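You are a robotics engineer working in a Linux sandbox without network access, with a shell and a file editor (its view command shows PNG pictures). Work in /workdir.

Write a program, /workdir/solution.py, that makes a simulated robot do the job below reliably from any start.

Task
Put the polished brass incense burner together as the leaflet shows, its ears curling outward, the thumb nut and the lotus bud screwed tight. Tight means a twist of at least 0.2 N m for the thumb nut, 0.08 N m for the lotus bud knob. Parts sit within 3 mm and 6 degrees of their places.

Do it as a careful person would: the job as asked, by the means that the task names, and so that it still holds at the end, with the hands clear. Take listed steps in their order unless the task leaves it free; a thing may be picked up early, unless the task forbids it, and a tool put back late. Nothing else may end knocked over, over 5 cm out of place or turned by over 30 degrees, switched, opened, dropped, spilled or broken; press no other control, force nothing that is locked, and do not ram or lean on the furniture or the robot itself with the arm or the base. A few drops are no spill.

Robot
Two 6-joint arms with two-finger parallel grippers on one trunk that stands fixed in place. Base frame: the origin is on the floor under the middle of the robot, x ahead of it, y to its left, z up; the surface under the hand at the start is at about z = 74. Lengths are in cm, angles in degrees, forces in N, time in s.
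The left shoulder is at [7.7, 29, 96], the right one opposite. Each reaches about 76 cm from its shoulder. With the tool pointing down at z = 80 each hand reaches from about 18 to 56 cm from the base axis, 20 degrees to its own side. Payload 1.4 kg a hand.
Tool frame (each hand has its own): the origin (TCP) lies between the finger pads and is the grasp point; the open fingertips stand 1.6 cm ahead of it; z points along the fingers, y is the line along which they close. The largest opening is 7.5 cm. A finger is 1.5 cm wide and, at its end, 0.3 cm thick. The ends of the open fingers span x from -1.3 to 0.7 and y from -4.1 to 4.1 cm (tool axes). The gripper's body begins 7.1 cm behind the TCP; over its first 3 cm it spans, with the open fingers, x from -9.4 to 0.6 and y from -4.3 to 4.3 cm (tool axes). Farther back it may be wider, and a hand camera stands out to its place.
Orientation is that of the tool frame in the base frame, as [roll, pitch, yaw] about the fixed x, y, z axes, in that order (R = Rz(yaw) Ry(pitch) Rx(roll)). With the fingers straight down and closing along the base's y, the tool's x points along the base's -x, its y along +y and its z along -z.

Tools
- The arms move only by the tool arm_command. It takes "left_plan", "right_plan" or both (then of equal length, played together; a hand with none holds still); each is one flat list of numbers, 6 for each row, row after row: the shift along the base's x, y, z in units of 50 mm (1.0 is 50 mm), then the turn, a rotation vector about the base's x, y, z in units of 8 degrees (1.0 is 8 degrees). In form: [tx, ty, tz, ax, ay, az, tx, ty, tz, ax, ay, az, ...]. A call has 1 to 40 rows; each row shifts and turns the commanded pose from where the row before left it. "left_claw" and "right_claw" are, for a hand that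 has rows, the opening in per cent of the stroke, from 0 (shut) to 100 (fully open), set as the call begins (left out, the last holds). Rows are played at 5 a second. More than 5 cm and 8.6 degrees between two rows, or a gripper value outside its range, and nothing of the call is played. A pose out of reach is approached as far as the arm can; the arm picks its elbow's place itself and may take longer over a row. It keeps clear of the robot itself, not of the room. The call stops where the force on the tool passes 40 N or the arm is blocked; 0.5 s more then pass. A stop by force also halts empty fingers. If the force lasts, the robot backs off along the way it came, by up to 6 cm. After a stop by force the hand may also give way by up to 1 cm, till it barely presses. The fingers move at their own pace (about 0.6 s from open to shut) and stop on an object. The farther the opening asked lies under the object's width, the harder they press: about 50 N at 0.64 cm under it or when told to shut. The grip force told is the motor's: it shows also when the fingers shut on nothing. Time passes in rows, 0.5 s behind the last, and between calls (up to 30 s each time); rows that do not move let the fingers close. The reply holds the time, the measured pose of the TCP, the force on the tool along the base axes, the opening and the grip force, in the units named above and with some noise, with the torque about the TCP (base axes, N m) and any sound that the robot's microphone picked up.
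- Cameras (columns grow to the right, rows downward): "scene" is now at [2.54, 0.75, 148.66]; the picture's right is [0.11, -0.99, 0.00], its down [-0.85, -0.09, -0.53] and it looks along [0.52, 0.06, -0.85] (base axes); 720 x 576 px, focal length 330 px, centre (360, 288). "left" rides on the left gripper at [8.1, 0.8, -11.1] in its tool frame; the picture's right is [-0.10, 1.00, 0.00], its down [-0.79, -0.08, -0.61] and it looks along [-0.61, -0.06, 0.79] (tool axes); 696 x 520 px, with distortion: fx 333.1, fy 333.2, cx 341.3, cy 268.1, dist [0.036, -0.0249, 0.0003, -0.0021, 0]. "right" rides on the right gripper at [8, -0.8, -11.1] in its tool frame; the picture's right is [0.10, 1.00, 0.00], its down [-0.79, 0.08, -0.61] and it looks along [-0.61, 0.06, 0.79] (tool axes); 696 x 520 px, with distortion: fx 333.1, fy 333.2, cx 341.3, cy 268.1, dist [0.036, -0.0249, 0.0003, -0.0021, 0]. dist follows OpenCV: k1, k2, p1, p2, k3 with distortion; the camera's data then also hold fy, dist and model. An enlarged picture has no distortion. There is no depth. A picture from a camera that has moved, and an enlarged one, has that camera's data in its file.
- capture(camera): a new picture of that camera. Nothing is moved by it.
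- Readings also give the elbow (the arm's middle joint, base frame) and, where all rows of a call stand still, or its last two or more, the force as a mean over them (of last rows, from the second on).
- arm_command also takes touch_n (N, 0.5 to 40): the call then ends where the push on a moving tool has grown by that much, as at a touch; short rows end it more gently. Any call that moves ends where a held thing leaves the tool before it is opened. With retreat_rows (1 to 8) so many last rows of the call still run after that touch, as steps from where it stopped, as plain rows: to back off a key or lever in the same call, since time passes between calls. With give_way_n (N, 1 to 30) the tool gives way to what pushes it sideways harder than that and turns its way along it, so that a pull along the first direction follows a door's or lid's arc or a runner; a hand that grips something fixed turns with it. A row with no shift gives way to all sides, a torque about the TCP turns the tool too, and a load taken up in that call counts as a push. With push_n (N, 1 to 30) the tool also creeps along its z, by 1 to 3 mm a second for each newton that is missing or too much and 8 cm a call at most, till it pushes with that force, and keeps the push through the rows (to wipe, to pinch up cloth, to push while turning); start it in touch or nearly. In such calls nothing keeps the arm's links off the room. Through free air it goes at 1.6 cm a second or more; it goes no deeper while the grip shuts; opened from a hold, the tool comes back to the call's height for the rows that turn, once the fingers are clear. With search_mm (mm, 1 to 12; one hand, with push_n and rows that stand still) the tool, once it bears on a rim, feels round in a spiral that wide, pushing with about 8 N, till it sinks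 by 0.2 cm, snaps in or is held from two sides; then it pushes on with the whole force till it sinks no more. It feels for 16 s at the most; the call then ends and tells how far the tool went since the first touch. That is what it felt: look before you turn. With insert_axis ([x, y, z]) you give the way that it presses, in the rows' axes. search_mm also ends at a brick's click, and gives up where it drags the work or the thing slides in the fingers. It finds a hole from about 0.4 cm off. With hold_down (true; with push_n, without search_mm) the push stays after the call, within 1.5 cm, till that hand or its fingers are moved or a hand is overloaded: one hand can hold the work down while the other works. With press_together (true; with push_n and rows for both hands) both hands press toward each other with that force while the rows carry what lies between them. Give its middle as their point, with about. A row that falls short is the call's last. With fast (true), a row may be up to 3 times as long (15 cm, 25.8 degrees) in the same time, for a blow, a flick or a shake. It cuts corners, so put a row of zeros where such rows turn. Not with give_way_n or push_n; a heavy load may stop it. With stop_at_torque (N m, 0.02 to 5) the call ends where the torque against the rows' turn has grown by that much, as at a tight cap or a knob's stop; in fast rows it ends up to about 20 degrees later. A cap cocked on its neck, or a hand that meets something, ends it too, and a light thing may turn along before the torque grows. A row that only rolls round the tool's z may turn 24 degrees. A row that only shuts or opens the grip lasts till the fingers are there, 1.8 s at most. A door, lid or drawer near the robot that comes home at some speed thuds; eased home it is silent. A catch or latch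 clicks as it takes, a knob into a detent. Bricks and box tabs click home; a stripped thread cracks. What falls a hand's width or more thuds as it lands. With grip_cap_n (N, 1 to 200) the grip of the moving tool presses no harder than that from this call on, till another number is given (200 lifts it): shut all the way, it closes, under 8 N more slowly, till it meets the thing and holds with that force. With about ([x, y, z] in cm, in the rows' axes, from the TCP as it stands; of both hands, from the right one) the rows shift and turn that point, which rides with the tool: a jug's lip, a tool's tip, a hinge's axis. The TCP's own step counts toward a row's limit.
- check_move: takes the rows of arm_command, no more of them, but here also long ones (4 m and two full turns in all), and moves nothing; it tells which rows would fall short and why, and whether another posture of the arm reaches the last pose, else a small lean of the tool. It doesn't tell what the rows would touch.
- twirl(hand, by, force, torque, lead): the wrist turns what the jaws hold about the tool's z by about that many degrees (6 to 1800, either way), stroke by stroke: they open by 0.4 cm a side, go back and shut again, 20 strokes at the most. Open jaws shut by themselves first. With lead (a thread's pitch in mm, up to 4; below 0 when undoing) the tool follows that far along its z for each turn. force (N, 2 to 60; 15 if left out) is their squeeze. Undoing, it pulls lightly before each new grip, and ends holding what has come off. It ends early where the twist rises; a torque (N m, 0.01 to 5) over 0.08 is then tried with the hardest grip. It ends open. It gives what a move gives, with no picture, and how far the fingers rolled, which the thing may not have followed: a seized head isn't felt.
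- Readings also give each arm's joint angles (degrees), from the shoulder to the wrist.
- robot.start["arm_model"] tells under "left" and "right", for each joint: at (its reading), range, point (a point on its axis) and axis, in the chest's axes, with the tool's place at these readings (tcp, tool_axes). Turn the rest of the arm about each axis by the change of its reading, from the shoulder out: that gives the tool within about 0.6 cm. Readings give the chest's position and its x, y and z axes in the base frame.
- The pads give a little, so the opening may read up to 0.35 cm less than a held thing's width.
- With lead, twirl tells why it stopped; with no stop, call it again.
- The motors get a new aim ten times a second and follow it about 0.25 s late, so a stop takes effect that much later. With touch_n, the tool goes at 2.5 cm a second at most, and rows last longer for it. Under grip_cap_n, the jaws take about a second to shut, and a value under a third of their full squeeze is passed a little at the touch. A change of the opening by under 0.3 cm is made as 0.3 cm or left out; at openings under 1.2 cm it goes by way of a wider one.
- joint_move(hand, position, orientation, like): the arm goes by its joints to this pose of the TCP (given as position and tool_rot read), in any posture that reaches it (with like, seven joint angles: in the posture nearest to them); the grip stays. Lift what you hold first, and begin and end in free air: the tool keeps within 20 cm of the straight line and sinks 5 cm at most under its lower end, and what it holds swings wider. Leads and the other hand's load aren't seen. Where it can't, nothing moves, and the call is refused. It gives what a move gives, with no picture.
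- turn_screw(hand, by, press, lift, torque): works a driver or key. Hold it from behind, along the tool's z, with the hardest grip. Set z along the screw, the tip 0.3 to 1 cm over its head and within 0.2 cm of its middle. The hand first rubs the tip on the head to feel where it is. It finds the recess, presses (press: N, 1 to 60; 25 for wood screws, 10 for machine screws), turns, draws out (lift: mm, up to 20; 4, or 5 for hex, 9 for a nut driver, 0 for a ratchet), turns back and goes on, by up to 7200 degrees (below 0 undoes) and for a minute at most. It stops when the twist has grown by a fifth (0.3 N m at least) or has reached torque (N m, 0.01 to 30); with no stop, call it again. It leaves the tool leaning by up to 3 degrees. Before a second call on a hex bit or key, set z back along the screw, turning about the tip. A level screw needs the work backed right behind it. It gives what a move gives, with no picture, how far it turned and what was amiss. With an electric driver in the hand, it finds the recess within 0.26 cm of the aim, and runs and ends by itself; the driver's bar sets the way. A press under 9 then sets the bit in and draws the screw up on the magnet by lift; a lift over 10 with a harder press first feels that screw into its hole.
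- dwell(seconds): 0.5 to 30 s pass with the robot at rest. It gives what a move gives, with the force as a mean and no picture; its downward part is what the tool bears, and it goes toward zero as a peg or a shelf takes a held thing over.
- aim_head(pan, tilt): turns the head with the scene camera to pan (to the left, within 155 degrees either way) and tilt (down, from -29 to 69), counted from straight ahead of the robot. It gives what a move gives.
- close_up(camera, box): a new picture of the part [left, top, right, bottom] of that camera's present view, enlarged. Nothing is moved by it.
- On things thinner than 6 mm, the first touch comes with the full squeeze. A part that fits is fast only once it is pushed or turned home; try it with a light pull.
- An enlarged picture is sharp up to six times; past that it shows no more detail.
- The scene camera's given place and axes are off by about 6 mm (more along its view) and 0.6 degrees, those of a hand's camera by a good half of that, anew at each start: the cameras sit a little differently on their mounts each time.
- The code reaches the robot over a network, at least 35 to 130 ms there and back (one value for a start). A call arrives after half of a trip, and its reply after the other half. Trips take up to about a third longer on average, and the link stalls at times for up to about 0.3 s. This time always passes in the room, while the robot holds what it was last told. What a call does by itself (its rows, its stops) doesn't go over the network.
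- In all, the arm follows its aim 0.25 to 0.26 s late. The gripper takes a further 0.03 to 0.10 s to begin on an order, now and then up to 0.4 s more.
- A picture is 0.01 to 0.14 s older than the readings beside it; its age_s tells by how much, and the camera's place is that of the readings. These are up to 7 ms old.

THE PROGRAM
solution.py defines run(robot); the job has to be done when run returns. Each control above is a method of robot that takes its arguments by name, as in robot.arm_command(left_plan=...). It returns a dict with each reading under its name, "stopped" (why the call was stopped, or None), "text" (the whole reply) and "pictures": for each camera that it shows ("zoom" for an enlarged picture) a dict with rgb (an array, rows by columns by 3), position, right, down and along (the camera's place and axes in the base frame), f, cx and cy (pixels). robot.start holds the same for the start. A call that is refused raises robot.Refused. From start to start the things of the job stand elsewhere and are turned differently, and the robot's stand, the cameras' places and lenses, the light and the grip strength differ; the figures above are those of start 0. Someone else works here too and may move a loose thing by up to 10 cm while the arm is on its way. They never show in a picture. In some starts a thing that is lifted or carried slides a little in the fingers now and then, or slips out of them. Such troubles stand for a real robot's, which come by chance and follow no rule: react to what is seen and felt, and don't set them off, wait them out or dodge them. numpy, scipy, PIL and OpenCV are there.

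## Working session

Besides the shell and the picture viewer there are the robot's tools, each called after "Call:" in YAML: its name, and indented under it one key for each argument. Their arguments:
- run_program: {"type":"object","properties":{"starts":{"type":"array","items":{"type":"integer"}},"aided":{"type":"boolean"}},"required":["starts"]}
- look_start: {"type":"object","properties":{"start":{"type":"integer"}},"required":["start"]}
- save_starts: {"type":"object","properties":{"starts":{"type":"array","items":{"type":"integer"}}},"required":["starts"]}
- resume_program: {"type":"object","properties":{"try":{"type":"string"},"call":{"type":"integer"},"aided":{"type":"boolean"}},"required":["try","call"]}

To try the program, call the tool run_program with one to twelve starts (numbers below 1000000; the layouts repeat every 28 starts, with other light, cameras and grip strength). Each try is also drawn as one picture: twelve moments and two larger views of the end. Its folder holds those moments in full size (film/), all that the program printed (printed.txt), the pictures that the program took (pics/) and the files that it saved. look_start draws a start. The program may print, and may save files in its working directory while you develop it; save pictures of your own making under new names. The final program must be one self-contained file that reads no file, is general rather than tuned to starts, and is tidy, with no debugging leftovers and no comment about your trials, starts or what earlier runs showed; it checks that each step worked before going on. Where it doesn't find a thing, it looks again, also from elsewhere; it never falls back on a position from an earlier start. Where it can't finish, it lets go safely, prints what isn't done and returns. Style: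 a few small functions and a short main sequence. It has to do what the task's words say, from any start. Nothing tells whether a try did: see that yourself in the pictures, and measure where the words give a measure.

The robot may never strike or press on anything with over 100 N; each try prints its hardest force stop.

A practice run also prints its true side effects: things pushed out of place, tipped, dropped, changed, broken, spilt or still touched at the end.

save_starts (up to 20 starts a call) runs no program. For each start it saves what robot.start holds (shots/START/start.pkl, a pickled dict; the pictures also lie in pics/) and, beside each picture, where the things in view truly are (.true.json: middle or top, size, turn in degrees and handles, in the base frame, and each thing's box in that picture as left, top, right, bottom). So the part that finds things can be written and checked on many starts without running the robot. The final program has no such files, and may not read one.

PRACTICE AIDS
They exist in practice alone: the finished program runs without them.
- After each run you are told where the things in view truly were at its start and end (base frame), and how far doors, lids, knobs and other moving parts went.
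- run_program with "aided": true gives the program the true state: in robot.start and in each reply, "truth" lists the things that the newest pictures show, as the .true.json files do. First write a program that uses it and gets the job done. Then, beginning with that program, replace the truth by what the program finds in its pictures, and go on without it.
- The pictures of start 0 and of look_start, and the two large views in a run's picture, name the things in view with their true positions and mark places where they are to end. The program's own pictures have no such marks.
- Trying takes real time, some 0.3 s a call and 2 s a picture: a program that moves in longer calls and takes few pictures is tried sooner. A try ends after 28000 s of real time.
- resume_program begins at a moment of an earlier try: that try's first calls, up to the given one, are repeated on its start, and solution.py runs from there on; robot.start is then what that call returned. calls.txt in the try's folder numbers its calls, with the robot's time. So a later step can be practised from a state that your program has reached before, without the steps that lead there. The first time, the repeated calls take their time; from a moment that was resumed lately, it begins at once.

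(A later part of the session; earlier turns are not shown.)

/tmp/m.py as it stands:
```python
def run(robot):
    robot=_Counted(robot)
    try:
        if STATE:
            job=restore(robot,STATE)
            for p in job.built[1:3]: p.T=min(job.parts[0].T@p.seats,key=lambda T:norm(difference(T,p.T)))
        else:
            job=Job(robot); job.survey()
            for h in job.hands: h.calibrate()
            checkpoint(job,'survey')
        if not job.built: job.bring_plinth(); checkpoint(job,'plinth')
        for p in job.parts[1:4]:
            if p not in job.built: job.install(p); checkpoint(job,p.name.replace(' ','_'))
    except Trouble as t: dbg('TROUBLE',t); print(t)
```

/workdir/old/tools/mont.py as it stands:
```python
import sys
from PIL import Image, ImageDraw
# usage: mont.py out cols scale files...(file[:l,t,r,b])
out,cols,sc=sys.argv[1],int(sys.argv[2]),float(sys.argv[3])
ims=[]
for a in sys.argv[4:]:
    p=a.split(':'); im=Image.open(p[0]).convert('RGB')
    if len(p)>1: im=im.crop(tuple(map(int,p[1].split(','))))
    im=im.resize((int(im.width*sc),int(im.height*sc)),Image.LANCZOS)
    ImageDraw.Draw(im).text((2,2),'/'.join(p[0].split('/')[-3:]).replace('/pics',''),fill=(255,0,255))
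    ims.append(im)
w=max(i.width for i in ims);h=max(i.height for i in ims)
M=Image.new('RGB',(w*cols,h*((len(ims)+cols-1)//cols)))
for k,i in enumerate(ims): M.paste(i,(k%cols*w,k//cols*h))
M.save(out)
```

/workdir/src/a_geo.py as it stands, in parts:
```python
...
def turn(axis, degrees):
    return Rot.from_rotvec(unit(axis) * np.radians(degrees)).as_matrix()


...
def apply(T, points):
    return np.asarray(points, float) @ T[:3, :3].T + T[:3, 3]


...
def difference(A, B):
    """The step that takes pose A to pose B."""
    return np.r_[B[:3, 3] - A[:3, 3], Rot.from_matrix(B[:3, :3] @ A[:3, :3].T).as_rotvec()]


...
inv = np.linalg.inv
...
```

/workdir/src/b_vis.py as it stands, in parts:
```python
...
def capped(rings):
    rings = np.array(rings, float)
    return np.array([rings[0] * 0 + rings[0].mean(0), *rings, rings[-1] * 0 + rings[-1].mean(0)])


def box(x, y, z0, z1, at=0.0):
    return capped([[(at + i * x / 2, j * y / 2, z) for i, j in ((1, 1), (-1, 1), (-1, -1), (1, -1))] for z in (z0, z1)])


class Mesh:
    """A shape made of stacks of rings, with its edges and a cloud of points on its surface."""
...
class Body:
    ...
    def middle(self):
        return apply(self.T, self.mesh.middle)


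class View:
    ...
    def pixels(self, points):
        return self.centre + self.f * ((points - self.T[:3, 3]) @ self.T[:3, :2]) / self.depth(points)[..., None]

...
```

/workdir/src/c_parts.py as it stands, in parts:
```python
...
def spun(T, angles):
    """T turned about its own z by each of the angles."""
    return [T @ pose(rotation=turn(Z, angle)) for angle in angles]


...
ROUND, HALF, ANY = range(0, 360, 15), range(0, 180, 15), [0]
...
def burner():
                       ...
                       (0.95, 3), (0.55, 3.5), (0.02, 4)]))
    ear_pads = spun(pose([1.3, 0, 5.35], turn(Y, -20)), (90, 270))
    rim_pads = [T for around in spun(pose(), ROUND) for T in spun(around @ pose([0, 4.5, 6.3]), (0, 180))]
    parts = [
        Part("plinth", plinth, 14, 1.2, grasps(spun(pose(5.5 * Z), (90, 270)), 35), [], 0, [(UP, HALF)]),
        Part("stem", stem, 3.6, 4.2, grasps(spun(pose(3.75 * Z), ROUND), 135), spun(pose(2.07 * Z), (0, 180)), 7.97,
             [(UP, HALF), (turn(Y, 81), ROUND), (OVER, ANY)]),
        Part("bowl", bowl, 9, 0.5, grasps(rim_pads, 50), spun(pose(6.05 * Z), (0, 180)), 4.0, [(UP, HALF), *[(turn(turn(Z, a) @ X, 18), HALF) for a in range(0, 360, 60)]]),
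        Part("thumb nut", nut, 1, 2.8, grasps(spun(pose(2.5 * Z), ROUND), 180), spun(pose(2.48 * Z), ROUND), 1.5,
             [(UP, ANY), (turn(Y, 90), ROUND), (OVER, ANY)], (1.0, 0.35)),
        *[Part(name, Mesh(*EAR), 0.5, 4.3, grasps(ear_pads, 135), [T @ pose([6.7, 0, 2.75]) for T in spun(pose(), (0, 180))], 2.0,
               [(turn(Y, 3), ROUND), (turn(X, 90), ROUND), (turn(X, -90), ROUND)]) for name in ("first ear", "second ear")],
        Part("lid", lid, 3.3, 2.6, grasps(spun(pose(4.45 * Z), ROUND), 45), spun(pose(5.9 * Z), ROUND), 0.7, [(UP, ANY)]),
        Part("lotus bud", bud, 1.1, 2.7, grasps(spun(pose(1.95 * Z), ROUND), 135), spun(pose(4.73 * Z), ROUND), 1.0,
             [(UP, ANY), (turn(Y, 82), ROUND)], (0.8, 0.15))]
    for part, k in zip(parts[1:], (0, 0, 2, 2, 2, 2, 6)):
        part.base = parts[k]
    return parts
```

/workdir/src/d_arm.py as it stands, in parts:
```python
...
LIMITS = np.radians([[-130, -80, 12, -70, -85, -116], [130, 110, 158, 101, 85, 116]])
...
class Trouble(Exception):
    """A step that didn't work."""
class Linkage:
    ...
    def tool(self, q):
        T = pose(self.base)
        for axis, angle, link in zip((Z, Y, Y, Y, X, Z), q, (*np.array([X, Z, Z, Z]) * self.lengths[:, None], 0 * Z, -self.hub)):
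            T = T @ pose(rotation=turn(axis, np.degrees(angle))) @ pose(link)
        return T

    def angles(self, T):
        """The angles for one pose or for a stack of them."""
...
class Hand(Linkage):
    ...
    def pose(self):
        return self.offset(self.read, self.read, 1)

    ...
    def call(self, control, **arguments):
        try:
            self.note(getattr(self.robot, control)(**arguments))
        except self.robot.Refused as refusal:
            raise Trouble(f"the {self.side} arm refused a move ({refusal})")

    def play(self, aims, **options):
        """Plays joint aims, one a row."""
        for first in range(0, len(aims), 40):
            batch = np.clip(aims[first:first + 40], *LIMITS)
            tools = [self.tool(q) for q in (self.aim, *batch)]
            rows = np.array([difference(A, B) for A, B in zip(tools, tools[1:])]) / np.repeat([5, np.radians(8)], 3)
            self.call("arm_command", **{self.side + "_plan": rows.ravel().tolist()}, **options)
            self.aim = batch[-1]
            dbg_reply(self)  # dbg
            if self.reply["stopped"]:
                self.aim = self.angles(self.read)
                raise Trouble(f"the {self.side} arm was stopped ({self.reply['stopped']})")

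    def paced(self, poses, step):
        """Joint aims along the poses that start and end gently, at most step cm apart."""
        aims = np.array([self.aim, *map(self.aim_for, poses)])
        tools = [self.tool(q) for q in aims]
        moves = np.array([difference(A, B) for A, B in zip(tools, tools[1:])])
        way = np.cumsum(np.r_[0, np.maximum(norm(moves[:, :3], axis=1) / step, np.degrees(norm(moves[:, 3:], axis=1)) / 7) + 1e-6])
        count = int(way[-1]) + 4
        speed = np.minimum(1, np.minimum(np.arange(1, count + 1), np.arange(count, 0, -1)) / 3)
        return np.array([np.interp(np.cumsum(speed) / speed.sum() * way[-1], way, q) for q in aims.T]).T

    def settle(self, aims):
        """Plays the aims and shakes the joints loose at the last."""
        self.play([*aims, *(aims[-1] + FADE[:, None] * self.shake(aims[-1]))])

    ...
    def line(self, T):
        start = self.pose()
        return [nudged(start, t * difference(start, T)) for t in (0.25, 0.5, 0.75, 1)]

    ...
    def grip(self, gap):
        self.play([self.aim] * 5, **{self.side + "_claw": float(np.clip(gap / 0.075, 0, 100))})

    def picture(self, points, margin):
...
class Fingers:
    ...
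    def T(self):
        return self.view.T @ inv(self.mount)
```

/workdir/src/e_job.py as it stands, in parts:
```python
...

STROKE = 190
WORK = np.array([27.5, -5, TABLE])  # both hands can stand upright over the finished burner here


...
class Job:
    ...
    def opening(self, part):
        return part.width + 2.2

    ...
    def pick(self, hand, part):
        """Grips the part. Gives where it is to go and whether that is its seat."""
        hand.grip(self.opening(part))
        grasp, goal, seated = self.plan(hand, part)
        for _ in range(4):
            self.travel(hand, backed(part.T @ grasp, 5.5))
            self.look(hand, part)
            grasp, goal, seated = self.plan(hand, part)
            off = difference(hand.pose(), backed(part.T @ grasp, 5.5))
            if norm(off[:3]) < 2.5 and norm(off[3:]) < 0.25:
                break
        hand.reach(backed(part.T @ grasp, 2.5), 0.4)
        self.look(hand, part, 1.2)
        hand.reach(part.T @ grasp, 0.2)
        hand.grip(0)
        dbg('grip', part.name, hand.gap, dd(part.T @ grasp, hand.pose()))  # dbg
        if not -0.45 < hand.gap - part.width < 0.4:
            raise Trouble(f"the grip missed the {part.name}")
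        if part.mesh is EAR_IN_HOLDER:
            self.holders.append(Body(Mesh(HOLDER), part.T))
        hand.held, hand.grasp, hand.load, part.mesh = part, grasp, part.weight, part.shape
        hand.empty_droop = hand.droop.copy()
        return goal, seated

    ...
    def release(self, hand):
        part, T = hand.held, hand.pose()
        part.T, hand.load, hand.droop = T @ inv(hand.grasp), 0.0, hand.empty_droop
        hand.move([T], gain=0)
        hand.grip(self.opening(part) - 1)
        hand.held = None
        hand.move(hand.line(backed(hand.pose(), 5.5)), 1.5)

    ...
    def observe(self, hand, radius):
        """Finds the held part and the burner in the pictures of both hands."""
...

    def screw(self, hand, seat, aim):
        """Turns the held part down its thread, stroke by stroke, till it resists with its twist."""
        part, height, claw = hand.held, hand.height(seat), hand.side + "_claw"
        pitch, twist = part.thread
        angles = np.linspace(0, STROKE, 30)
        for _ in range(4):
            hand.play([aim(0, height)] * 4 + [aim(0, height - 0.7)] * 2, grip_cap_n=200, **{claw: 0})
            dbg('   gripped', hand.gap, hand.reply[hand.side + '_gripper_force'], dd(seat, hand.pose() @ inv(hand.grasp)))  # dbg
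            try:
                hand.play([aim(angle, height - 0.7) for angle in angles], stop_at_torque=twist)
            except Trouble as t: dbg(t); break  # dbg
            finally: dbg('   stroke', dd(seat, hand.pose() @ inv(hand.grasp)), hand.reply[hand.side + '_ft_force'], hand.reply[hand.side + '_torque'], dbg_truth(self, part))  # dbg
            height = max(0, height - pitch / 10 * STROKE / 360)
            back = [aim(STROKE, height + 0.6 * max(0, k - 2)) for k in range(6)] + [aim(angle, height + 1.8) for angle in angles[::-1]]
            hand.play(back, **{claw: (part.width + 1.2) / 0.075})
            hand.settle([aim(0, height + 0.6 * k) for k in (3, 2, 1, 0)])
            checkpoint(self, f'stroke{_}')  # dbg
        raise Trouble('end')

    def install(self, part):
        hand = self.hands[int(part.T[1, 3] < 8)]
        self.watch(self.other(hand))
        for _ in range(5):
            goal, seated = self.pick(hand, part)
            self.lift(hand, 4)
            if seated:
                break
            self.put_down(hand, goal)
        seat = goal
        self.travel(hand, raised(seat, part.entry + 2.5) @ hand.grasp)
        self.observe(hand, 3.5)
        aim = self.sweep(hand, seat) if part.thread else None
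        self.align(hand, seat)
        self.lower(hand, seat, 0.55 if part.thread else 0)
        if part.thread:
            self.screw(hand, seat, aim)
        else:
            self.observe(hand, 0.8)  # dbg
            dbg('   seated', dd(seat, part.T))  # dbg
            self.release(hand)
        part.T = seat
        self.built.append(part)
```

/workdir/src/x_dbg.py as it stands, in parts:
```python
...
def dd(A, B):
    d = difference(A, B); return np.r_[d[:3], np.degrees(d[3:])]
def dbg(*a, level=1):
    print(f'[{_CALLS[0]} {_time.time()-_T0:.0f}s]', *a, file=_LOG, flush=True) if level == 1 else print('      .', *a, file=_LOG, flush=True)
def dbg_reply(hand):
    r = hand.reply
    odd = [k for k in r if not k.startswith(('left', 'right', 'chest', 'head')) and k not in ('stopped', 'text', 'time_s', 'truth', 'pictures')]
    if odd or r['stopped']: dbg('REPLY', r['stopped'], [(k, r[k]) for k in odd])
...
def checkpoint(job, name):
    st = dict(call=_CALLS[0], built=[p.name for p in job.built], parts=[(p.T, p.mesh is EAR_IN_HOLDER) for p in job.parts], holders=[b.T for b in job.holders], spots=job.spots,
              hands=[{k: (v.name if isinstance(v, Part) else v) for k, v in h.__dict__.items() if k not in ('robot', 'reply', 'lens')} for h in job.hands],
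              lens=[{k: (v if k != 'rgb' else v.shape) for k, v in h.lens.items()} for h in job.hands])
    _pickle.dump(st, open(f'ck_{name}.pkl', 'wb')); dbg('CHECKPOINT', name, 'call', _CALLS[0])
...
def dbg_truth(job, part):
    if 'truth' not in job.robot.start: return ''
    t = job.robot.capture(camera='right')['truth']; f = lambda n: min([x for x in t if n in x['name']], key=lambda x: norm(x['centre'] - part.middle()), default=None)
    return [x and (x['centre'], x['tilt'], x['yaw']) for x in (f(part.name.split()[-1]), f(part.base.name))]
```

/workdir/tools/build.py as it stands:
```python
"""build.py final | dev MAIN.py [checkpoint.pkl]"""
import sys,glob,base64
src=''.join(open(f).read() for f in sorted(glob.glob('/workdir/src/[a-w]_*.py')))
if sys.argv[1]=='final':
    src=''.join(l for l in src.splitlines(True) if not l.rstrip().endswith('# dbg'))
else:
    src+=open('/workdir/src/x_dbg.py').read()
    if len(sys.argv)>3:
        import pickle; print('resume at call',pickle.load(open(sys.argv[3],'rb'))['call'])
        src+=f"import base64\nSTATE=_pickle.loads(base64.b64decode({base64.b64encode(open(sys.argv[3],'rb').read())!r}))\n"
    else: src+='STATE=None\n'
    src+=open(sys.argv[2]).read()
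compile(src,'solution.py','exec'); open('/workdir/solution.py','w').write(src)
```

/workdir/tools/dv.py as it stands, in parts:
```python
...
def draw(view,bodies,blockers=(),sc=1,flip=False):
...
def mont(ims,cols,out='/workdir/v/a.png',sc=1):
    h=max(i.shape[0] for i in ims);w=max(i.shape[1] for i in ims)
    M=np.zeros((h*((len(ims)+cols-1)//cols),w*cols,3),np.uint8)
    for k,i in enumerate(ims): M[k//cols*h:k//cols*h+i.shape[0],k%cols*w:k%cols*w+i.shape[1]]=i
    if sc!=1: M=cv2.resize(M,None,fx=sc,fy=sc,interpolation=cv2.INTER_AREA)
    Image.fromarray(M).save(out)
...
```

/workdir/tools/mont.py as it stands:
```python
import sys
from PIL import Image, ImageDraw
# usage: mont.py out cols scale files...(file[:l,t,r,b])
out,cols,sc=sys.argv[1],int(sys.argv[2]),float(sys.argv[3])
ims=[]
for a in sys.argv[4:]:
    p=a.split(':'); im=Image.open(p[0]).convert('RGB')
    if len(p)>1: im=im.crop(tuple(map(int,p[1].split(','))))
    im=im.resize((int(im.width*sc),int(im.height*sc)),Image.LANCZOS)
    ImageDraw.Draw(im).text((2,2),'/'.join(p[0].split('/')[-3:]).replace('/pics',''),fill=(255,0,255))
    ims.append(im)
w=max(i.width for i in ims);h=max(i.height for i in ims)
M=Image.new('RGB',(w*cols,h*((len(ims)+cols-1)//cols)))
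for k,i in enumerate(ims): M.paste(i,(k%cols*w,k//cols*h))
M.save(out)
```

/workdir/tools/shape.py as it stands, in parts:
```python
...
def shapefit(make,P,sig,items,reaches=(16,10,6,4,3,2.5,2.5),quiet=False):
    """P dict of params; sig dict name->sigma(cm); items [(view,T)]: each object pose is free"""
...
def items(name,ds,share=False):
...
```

```bash
cd /workdir && python3 - <<'EOF'
s=open('src/e_job.py').read()
a=s.index("    def screw(self, hand, seat, aim):"); b=s.index("    def install(self, part):")
s=s[:a]+'''    def screw(self, hand, seat, aim):
        """Turns the held part down its thread, stroke by stroke, till two strokes running are stopped by its twist."""
        part, height, stops = hand.held, hand.height(seat), 0
        pitch, twist = part.thread
        for _ in range(20):
            hand.play([aim(0, height)] * 4 + [aim(0, height - PRESS)] * 3, gap=0)
            hand.check_grip(part)
            stopped = hand.play([aim(angle, height - PRESS) for angle in np.linspace(0, STROKE, 27)], stop_at_torque=twist)
            angle = STROKE - np.degrees(aim(STROKE, height) - hand.aim)[5]
            dbg('   stroke', round(height, 2), stopped, round(angle), hand.reply[hand.side + '_ft_force'], hand.reply[hand.side + '_torque'], hand.reply[hand.side + '_gripper_force'], dbg_truth(self, part))  # dbg
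            stops = stops + 1 if stopped and (stops == 0 or angle < 60) else 0
            height = max(0, height - pitch / 10 * angle / 360)
            hand.play([aim(angle, height + up) for up in (0, 0, 0, 0, 0.9, 1.8)], gap=part.width + 1.2)
            hand.play([aim(a, height + 1.8) for a in np.linspace(angle, 0, int(angle / 18) + 2)], fast=True)
            if stops == 2:
                return
            hand.settle([aim(0, height + up) for up in (1.8, 1.2, 0.6, 0)])
        raise Trouble(f"the {part.name} doesn't get tight")

'''+s[b:]
a=s.index("        if part.thread:\n            self.screw"); 
s=s[:a]+'''        self.observe(hand, 0.8)  # dbg
        dbg('   seated', dd(seat, part.T), dbg_truth(self, part))  # dbg
        checkpoint(self, 'low_' + part.name.replace(' ', '_'))  # dbg
        if part.thread:
            self.screw(hand, seat, aim)
        self.release(hand)
        part.T = seat
        self.built.append(part)
'''
s=s.replace('''        if not -0.45 < hand.gap - part.width < 0.4:
            raise Trouble(f"the grip missed the {part.name}")
''','''        hand.check_grip(part)
''').replace("STROKE = 190\n","STROKE = 190\nPRESS = 0.8\n")
s=s.replace("hand.grip(self.opening(part) - 1)","hand.grip(part.width + 1.2)")
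open('src/e_job.py','w').write(s)
s=open('src/d_arm.py').read()
a=s.index("    def play(self, aims"); b=s.index("    def paced(")
s=s[:a]+'''    def play(self, aims, gap=None, **options):
        """Plays joint aims, one a row, the fingers going to the gap. Tells whether an asked-for stop ended it."""
        if gap is not None:
            options[self.side + "_claw"] = float(np.clip(gap / 0.075, 0, 100))
        for first in range(0, len(aims), 40):
            batch = np.clip(aims[first:first + 40], *LIMITS)
            tools = [self.tool(q) for q in (self.aim, *batch)]
            rows = np.array([difference(A, B) for A, B in zip(tools, tools[1:])]) / np.repeat([5, np.radians(8)], 3)
            self.call("arm_command", **{self.side + "_plan": rows.ravel().tolist()}, **options)
            self.aim = self.angles(self.read) if self.reply["stopped"] else batch[-1]
            dbg_reply(self)  # dbg
            if self.reply["stopped"] and "torque" not in self.reply["stopped"]:
                raise Trouble(f"the {self.side} arm was {self.reply['stopped']}")
        return bool(self.reply["stopped"])

'''+s[b:]
s=s.replace('''        self.play([self.aim] * 5, **{self.side + "_claw": float(np.clip(gap / 0.075, 0, 100))})
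''','''        self.play([self.aim] * 5, gap)

    def check_grip(self, part):
        if not -0.45 < self.gap - part.width < 0.4:
            raise Trouble(f"the {part.name} is not in the fingers")
''')
open('src/d_arm.py','w').write(s)
s=open('src/c_parts.py').read()
s=s.replace("(1.0, 0.35)","(1.0, 0.26)").replace("(0.8, 0.15)","(0.8, 0.11)").replace("spun(pose(2.48 * Z), ROUND), 1.5,","spun(pose(2.45 * Z), ROUND), 1.45,")
open('src/c_parts.py','w').write(s)
EOF
sed -i 's/job.parts\[1:4\]/job.parts[1:]/' /tmp/m.py; python3 tools/build.py dev /tmp/m.py runs/010_start13/ck_bowl.pkl
```

```text
resume at call 96
```

Call:
resume_program:
  try: "010_start13"
  call: 96
  aided: true

```text
start 13: the program ran to its end; ended at 614 s after 121 calls; force stops 0; side effects: burner ear0 is still touched; picture: runs/020_start13/film.png
truly, at the start (base frame, cm): brass plinth middle [53.3, 14.8, 79.0], turned -67.0 degrees; burner stem middle [35.0, 37.1, 76.0], turned -56.0 degrees; burner bowl middle [55.0, 44.7, 78.1], turned 29.0 degrees; burner ear middle [57.2, -5.1, 78.3], turned 90.0 degrees; burner ear middle [57.2, -14.9, 78.3], turned -90.0 degrees; pierced burner lid middle [49.2, -4.9, 77.6], turned -157.0 degrees; thumb nut middle [51.6, -16.4, 76.3], turned -138.0 degrees; lotus bud knob middle [44.2, -17.5, 76.8], turned -90.0 degrees; long red lacquer board middle [52.5, 39.0, 74.4], turned -91.0 degrees; square red lacquer board middle [51.0, -10.0, 75.3], turned -90.0 degrees
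truly, at the end (base frame, cm): brass plinth middle [27.0, -4.3, 79.0], turned -89.0 degrees; burner bowl middle [27.1, -4.3, 83.5], turned -88.0 degrees; burner ear middle [57.8, -5.6, 78.7], turned 89.0 degrees; burner ear middle [57.5, -15.0, 78.4], turned -91.0 degrees; pierced burner lid middle [49.7, -4.8, 77.9], turned -158.0 degrees; thumb nut middle [27.0, -4.3, 84.1], turned -131.0 degrees; lotus bud knob middle [44.4, -17.3, 76.8], turned -91.0 degrees; square red lacquer board middle [51.4, -9.9, 75.4], turned -91.0 degrees; incense burner leaflet middle [77.5, 19.0, 87.3], turned -89.0 degrees; long red lacquer board middle [52.5, 39.0, 74.4], turned -91.0 degrees
the first ear is not in the fingers
```

```bash
cd /workdir/runs/020_start13 && cat log.txt | grep -v "travel" | cut -c1-220 | tail -n +14
```

```text
[124 140s]    lower 0 [ 0.19  0.15  1.37  0.59 -1.    0.17] 2.63
[126 158s]    lower 1 [ 0.    0.04  0.99  0.17 -0.09 -0.01] 2.63
[127 165s]    lower 0 [ 0.05  0.02  0.52  0.08 -0.27  0.01] 2.6
[129 171s] observe [0.81 0.78 0.78] [0.77 0.71 0.8  0.73] jump [ 0.02 -0.05  0.05 -0.02  0.01  0.19]
[130 175s]    seated [-0.05 -0.01  0.54 -0.42 -0.48 -0.14] [([27.0, -4.3, 84.7], 0, -103.0), ([27.1, -4.4, 83.5], 0, -88.0)]
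[130 175s] CHECKPOINT low_thumb_nut call 130
[133 188s]    stroke 0.54 False 190 [3.8, 2.8, 4.7] [-0.17, 0.19, 0.13] 59.0 [([27.0, -4.3, 84.6], 0, 68.0), ([27.1, -4.4, 83.5], 0, -88.0)]
[139 207s]    stroke 0.48 False 190 [2.3, 2.0, 3.7] [-0.07, -0.1, 0.04] 58.8 [([27.0, -4.3, 84.6], 0, -120.0), ([27.1, -4.3, 83.5], 0, -88.0)]
[145 226s]    stroke 0.43 False 190 [3.4, 3.3, 6.3] [-0.31, 0.15, 0.07] 58.6 [([27.0, -4.3, 84.5], 0, 51.0), ([27.1, -4.3, 83.5], 0, -88.0)]
[151 247s]    stroke 0.38 False 190 [3.0, 1.1, 3.1] [0.0, -0.05, 0.11] 59.3 [([27.0, -4.3, 84.5], 0, -138.0), ([27.1, -4.3, 83.5], 0, -88.0)]
[157 265s]    stroke 0.32 False 190 [-0.4, -1.0, 4.1] [-0.18, 0.0, 0.06] 58.3 [([27.0, -4.3, 84.4], 0, 34.0), ([27.1, -4.3, 83.5], 0, -88.0)]
[163 287s]    stroke 0.27 False 190 [2.9, 1.4, 3.4] [-0.09, -0.02, 0.11] 58.9 [([27.0, -4.3, 84.4], 0, -156.0), ([27.1, -4.3, 83.5], 0, -88.0)]
[169 306s]    stroke 0.22 False 190 [3.8, 3.7, 4.9] [-0.49, 0.08, 0.09] 59.2 [([27.0, -4.3, 84.3], 0, 17.0), ([27.1, -4.3, 83.5], 0, -88.0)]
[175 331s]    stroke 0.17 False 190 [3.0, 3.1, 4.4] [-0.36, 0.02, 0.05] 59.2 [([27.0, -4.3, 84.3], 0, -173.0), ([27.1, -4.3, 83.5], 0, -88.0)]
[181 363s]    stroke 0.11 False 190 [2.1, 2.5, 5.4] [-0.31, 0.11, 0.08] 59.3 [([27.0, -4.3, 84.2], 0, -2.0), ([27.1, -4.3, 83.5], 0, -88.0)]
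[187 390s]    stroke 0.06 False 190 [5.9, 3.7, 3.9] [-0.27, 0.27, 0.1] 59.4 [([27.0, -4.3, 84.2], 0, 170.0), ([27.1, -4.3, 83.5], 0, -88.0)]
[193 417s]    stroke 0.01 False 190 [-0.4, -1.0, 4.0] [-0.11, -0.01, 0.1] 59.0 [([27.0, -4.3, 84.1], 0, -21.0), ([27.1, -4.3, 83.5], 0, -88.0)]
[198 435s] REPLY stopped in row 17 (right hand): the torque grew by the amount asked; the commanded pose is now the measured one [('stopped in row 17 (right hand)', 'the torque grew by the amount asked; the commanded pos
[199 436s]    stroke 0 True 112 [0.3, 1.1, -0.8] [-0.2, -0.1, -0.07] 59.0 [([27.0, -4.3, 84.1], 0, -122.0), ([27.1, -4.3, 83.5], 0, -88.0)]
[204 446s] REPLY stopped in row 4 (right hand): the torque grew by the amount asked; the commanded pose is now the measured one [('stopped in row 4 (right hand)', 'the torque grew by the amount asked; the commanded pose 
[205 447s]    stroke 0 True 20 [0.3, 3.8, 1.8] [0.02, -0.1, -0.11] 58.7 [([27.0, -4.3, 84.1], 0, -131.0), ([27.1, -4.3, 83.5], 0, -88.0)]
[210 457s] CHECKPOINT thumb_nut call 210
[211 458s] plan first ear [1.2] (array([24., 58., 47., 43., -8., 27.]), array([ 58.,  10., 105.,  32.,   5.,  57.]), array([27.72,  2.83, 82.8 ]))
[213 464s] look first ear 0.73 jump [-0.05  1.72 -0.78  1.56 -0.71 -0.23] err [-0.25 -1.01 -2.07] [ 0.7  5.1 -3.2]
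[213 464s] plan first ear [1.2] (array([24., 52., 56., 37., -5., 27.]), array([ 58.,   7., 107.,  31.,  10.,  56.]), array([27.72,  2.83, 82.8 ]))
[215 468s] look first ear 0.68 jump [ 0.13 -0.02 -0.09  0.22 -0.15 -0.24] err [-0.13 -1.07 -2.16] [ 0.8  4.9 -3.4]
[217 475s] grip first ear 3.36 [ 0.67 -0.69  1.28 -2.4  -2.3  -0.22]
[217 475s] TROUBLE the first ear is not in the fingers
```

```bash
cd /workdir; R=runs/020_start13; ls $R/*.jpg | tail -3; ls $R/film | tail -4; python3 tools/mont.py v/a.png 2 1 $(ls $R/*ear*.jpg) $(ls $R/film/* | tail -2)
```

```text
runs/020_start13/d008_observe_thumb_nut.jpg
runs/020_start13/d009_look_first_ear.jpg
runs/020_start13/d010_look_first_ear.jpg
08_517s.png
09_548s.png
10_612s.png
11_614s.png
```

View /workdir/v/a.png

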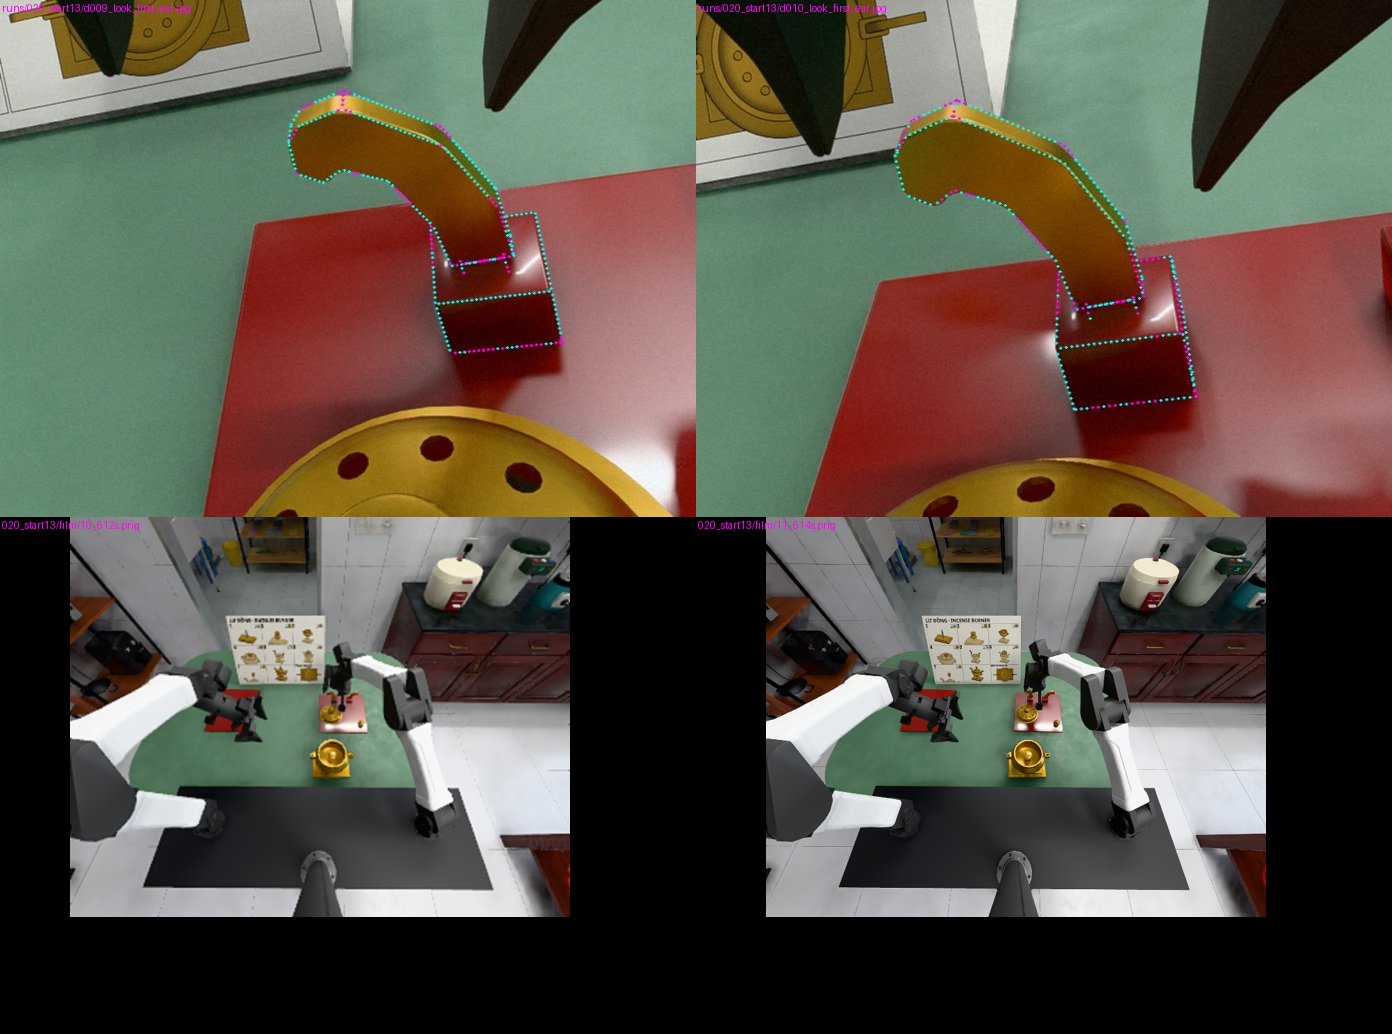

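```bash
cd /workdir && export OMP_NUM_THREADS=1 && cat > /tmp/t.py <<'EOF'
import sys; sys.path.insert(0,'/workdir/tools')
from shape import *
R='/workdir/runs/020_start13/'
it=items('first ear',[R+f'd{k:03d}' for k in (9,10)])
OUT=[((-0.72, 2.0), (0.72, 2.0)), ((-0.72, 3.55), (0.79, 3.36)), ((0.0, 5.6), (1.38, 4.92)),((1.72, 7.1), (2.25, 5.5)), ((2.74, 6.9), (2.77, 5.24)), ((3.11, 6.52), (3.24, 5.64))]
P={}
for i,((a,b),(c,d)) in enumerate(OUT): P.update({f'a{i}':a,f'b{i}':b,f'c{i}':c,f'd{i}':d})
P.update(t=.29,hx=2.55,hy=2.3,h0=0,h1=1.78,tilt=-.3,ox=0)
def mk(P):
    t=P['t']; o=[((P[f'a{i}'],P[f'b{i}']),(P[f'c{i}'],P[f'd{i}'])) for i in range(6)]
    return Mesh(capped([[(a, t, b), (c, t, d), (c, -t, d), (a, -t, b)] for (c, d), (a, b) in o]), box(1.0, 0.6, 0, 2.0),apply(pose([P['ox'],0,0],rotation=turn(Y,10*P['tilt'])),box(P['hx'],P['hy'],P['h0'],P['h1'])))
P,bs=shapefit(mk,P,{'*':.1,'a0':0,'b0':0,'d0':0,'b3':0.01,'c5':0.01},it,(6,4,3,2.5,2.5))
def crop(k,r=170,sc=2):
    v=it[k][0]; im=draw(v,[bs[k]],v.block,sc); u=(v.pixels(bs[k].middle())*sc).astype(int)
    return np.ascontiguousarray(im[max(0,u[1]-r*sc):u[1]+r*sc,max(0,u[0]-r*sc):u[0]+r*sc][::-1,::-1])
v=it[1][0]; T=bs[1].T
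g=np.mgrid[7.6:0:-0.01,-2:4.5:0.01]; pts=np.stack([g[1],0*g[1]+np.sign(apply(inv(T),v.T[:3,3])[1])*.29,g[0]],-1)
im=cv2.remap(v.rgb.astype(np.uint8),np.float32(v.pixels(apply(T,pts))),None,cv2.INTER_CUBIC)
for k in range(8): cv2.line(im,(0,760-100*k),(650,760-100*k),(255,255,255),1); cv2.line(im,(100*k,0),(100*k,760),(255,255,255),1)
mont([crop(1),im],2)
EOF
python3 /tmp/t.py
```

```text
found [0.77 0.75]
a0=-0.720, b0=2.000, c0=0.682(+-0.03), d0=2.000, a1=-0.723(+-0.02), b1=3.558(+-0.05), c1=0.789(+-0.02), d1=3.418(+-0.07), a2=0.072(+-0.03), b2=5.711(+-0.03), c2=1.320(+-0.03), d2=4.891(+-0.05), a3=1.717(+-0.03), b3=7.101, c3=2.177(+-0.04), d3=5.497(+-0.03), a4=2.831(+-0.04), b4=6.864(+-0.03), c4=2.757(+-0.04), d4=5.222(+-0.03), a5=3.106(+-0.04), b5=6.519(+-0.05), c5=3.239, d5=5.662(+-0.05), t=0.279, hx=2.542(+-0.02), hy=2.323(+-0.04), h0=0.024(+-0.04), h1=1.804(+-0.02), tilt=-0.321(+-0.05), ox=-0.010(+-0.02)
```

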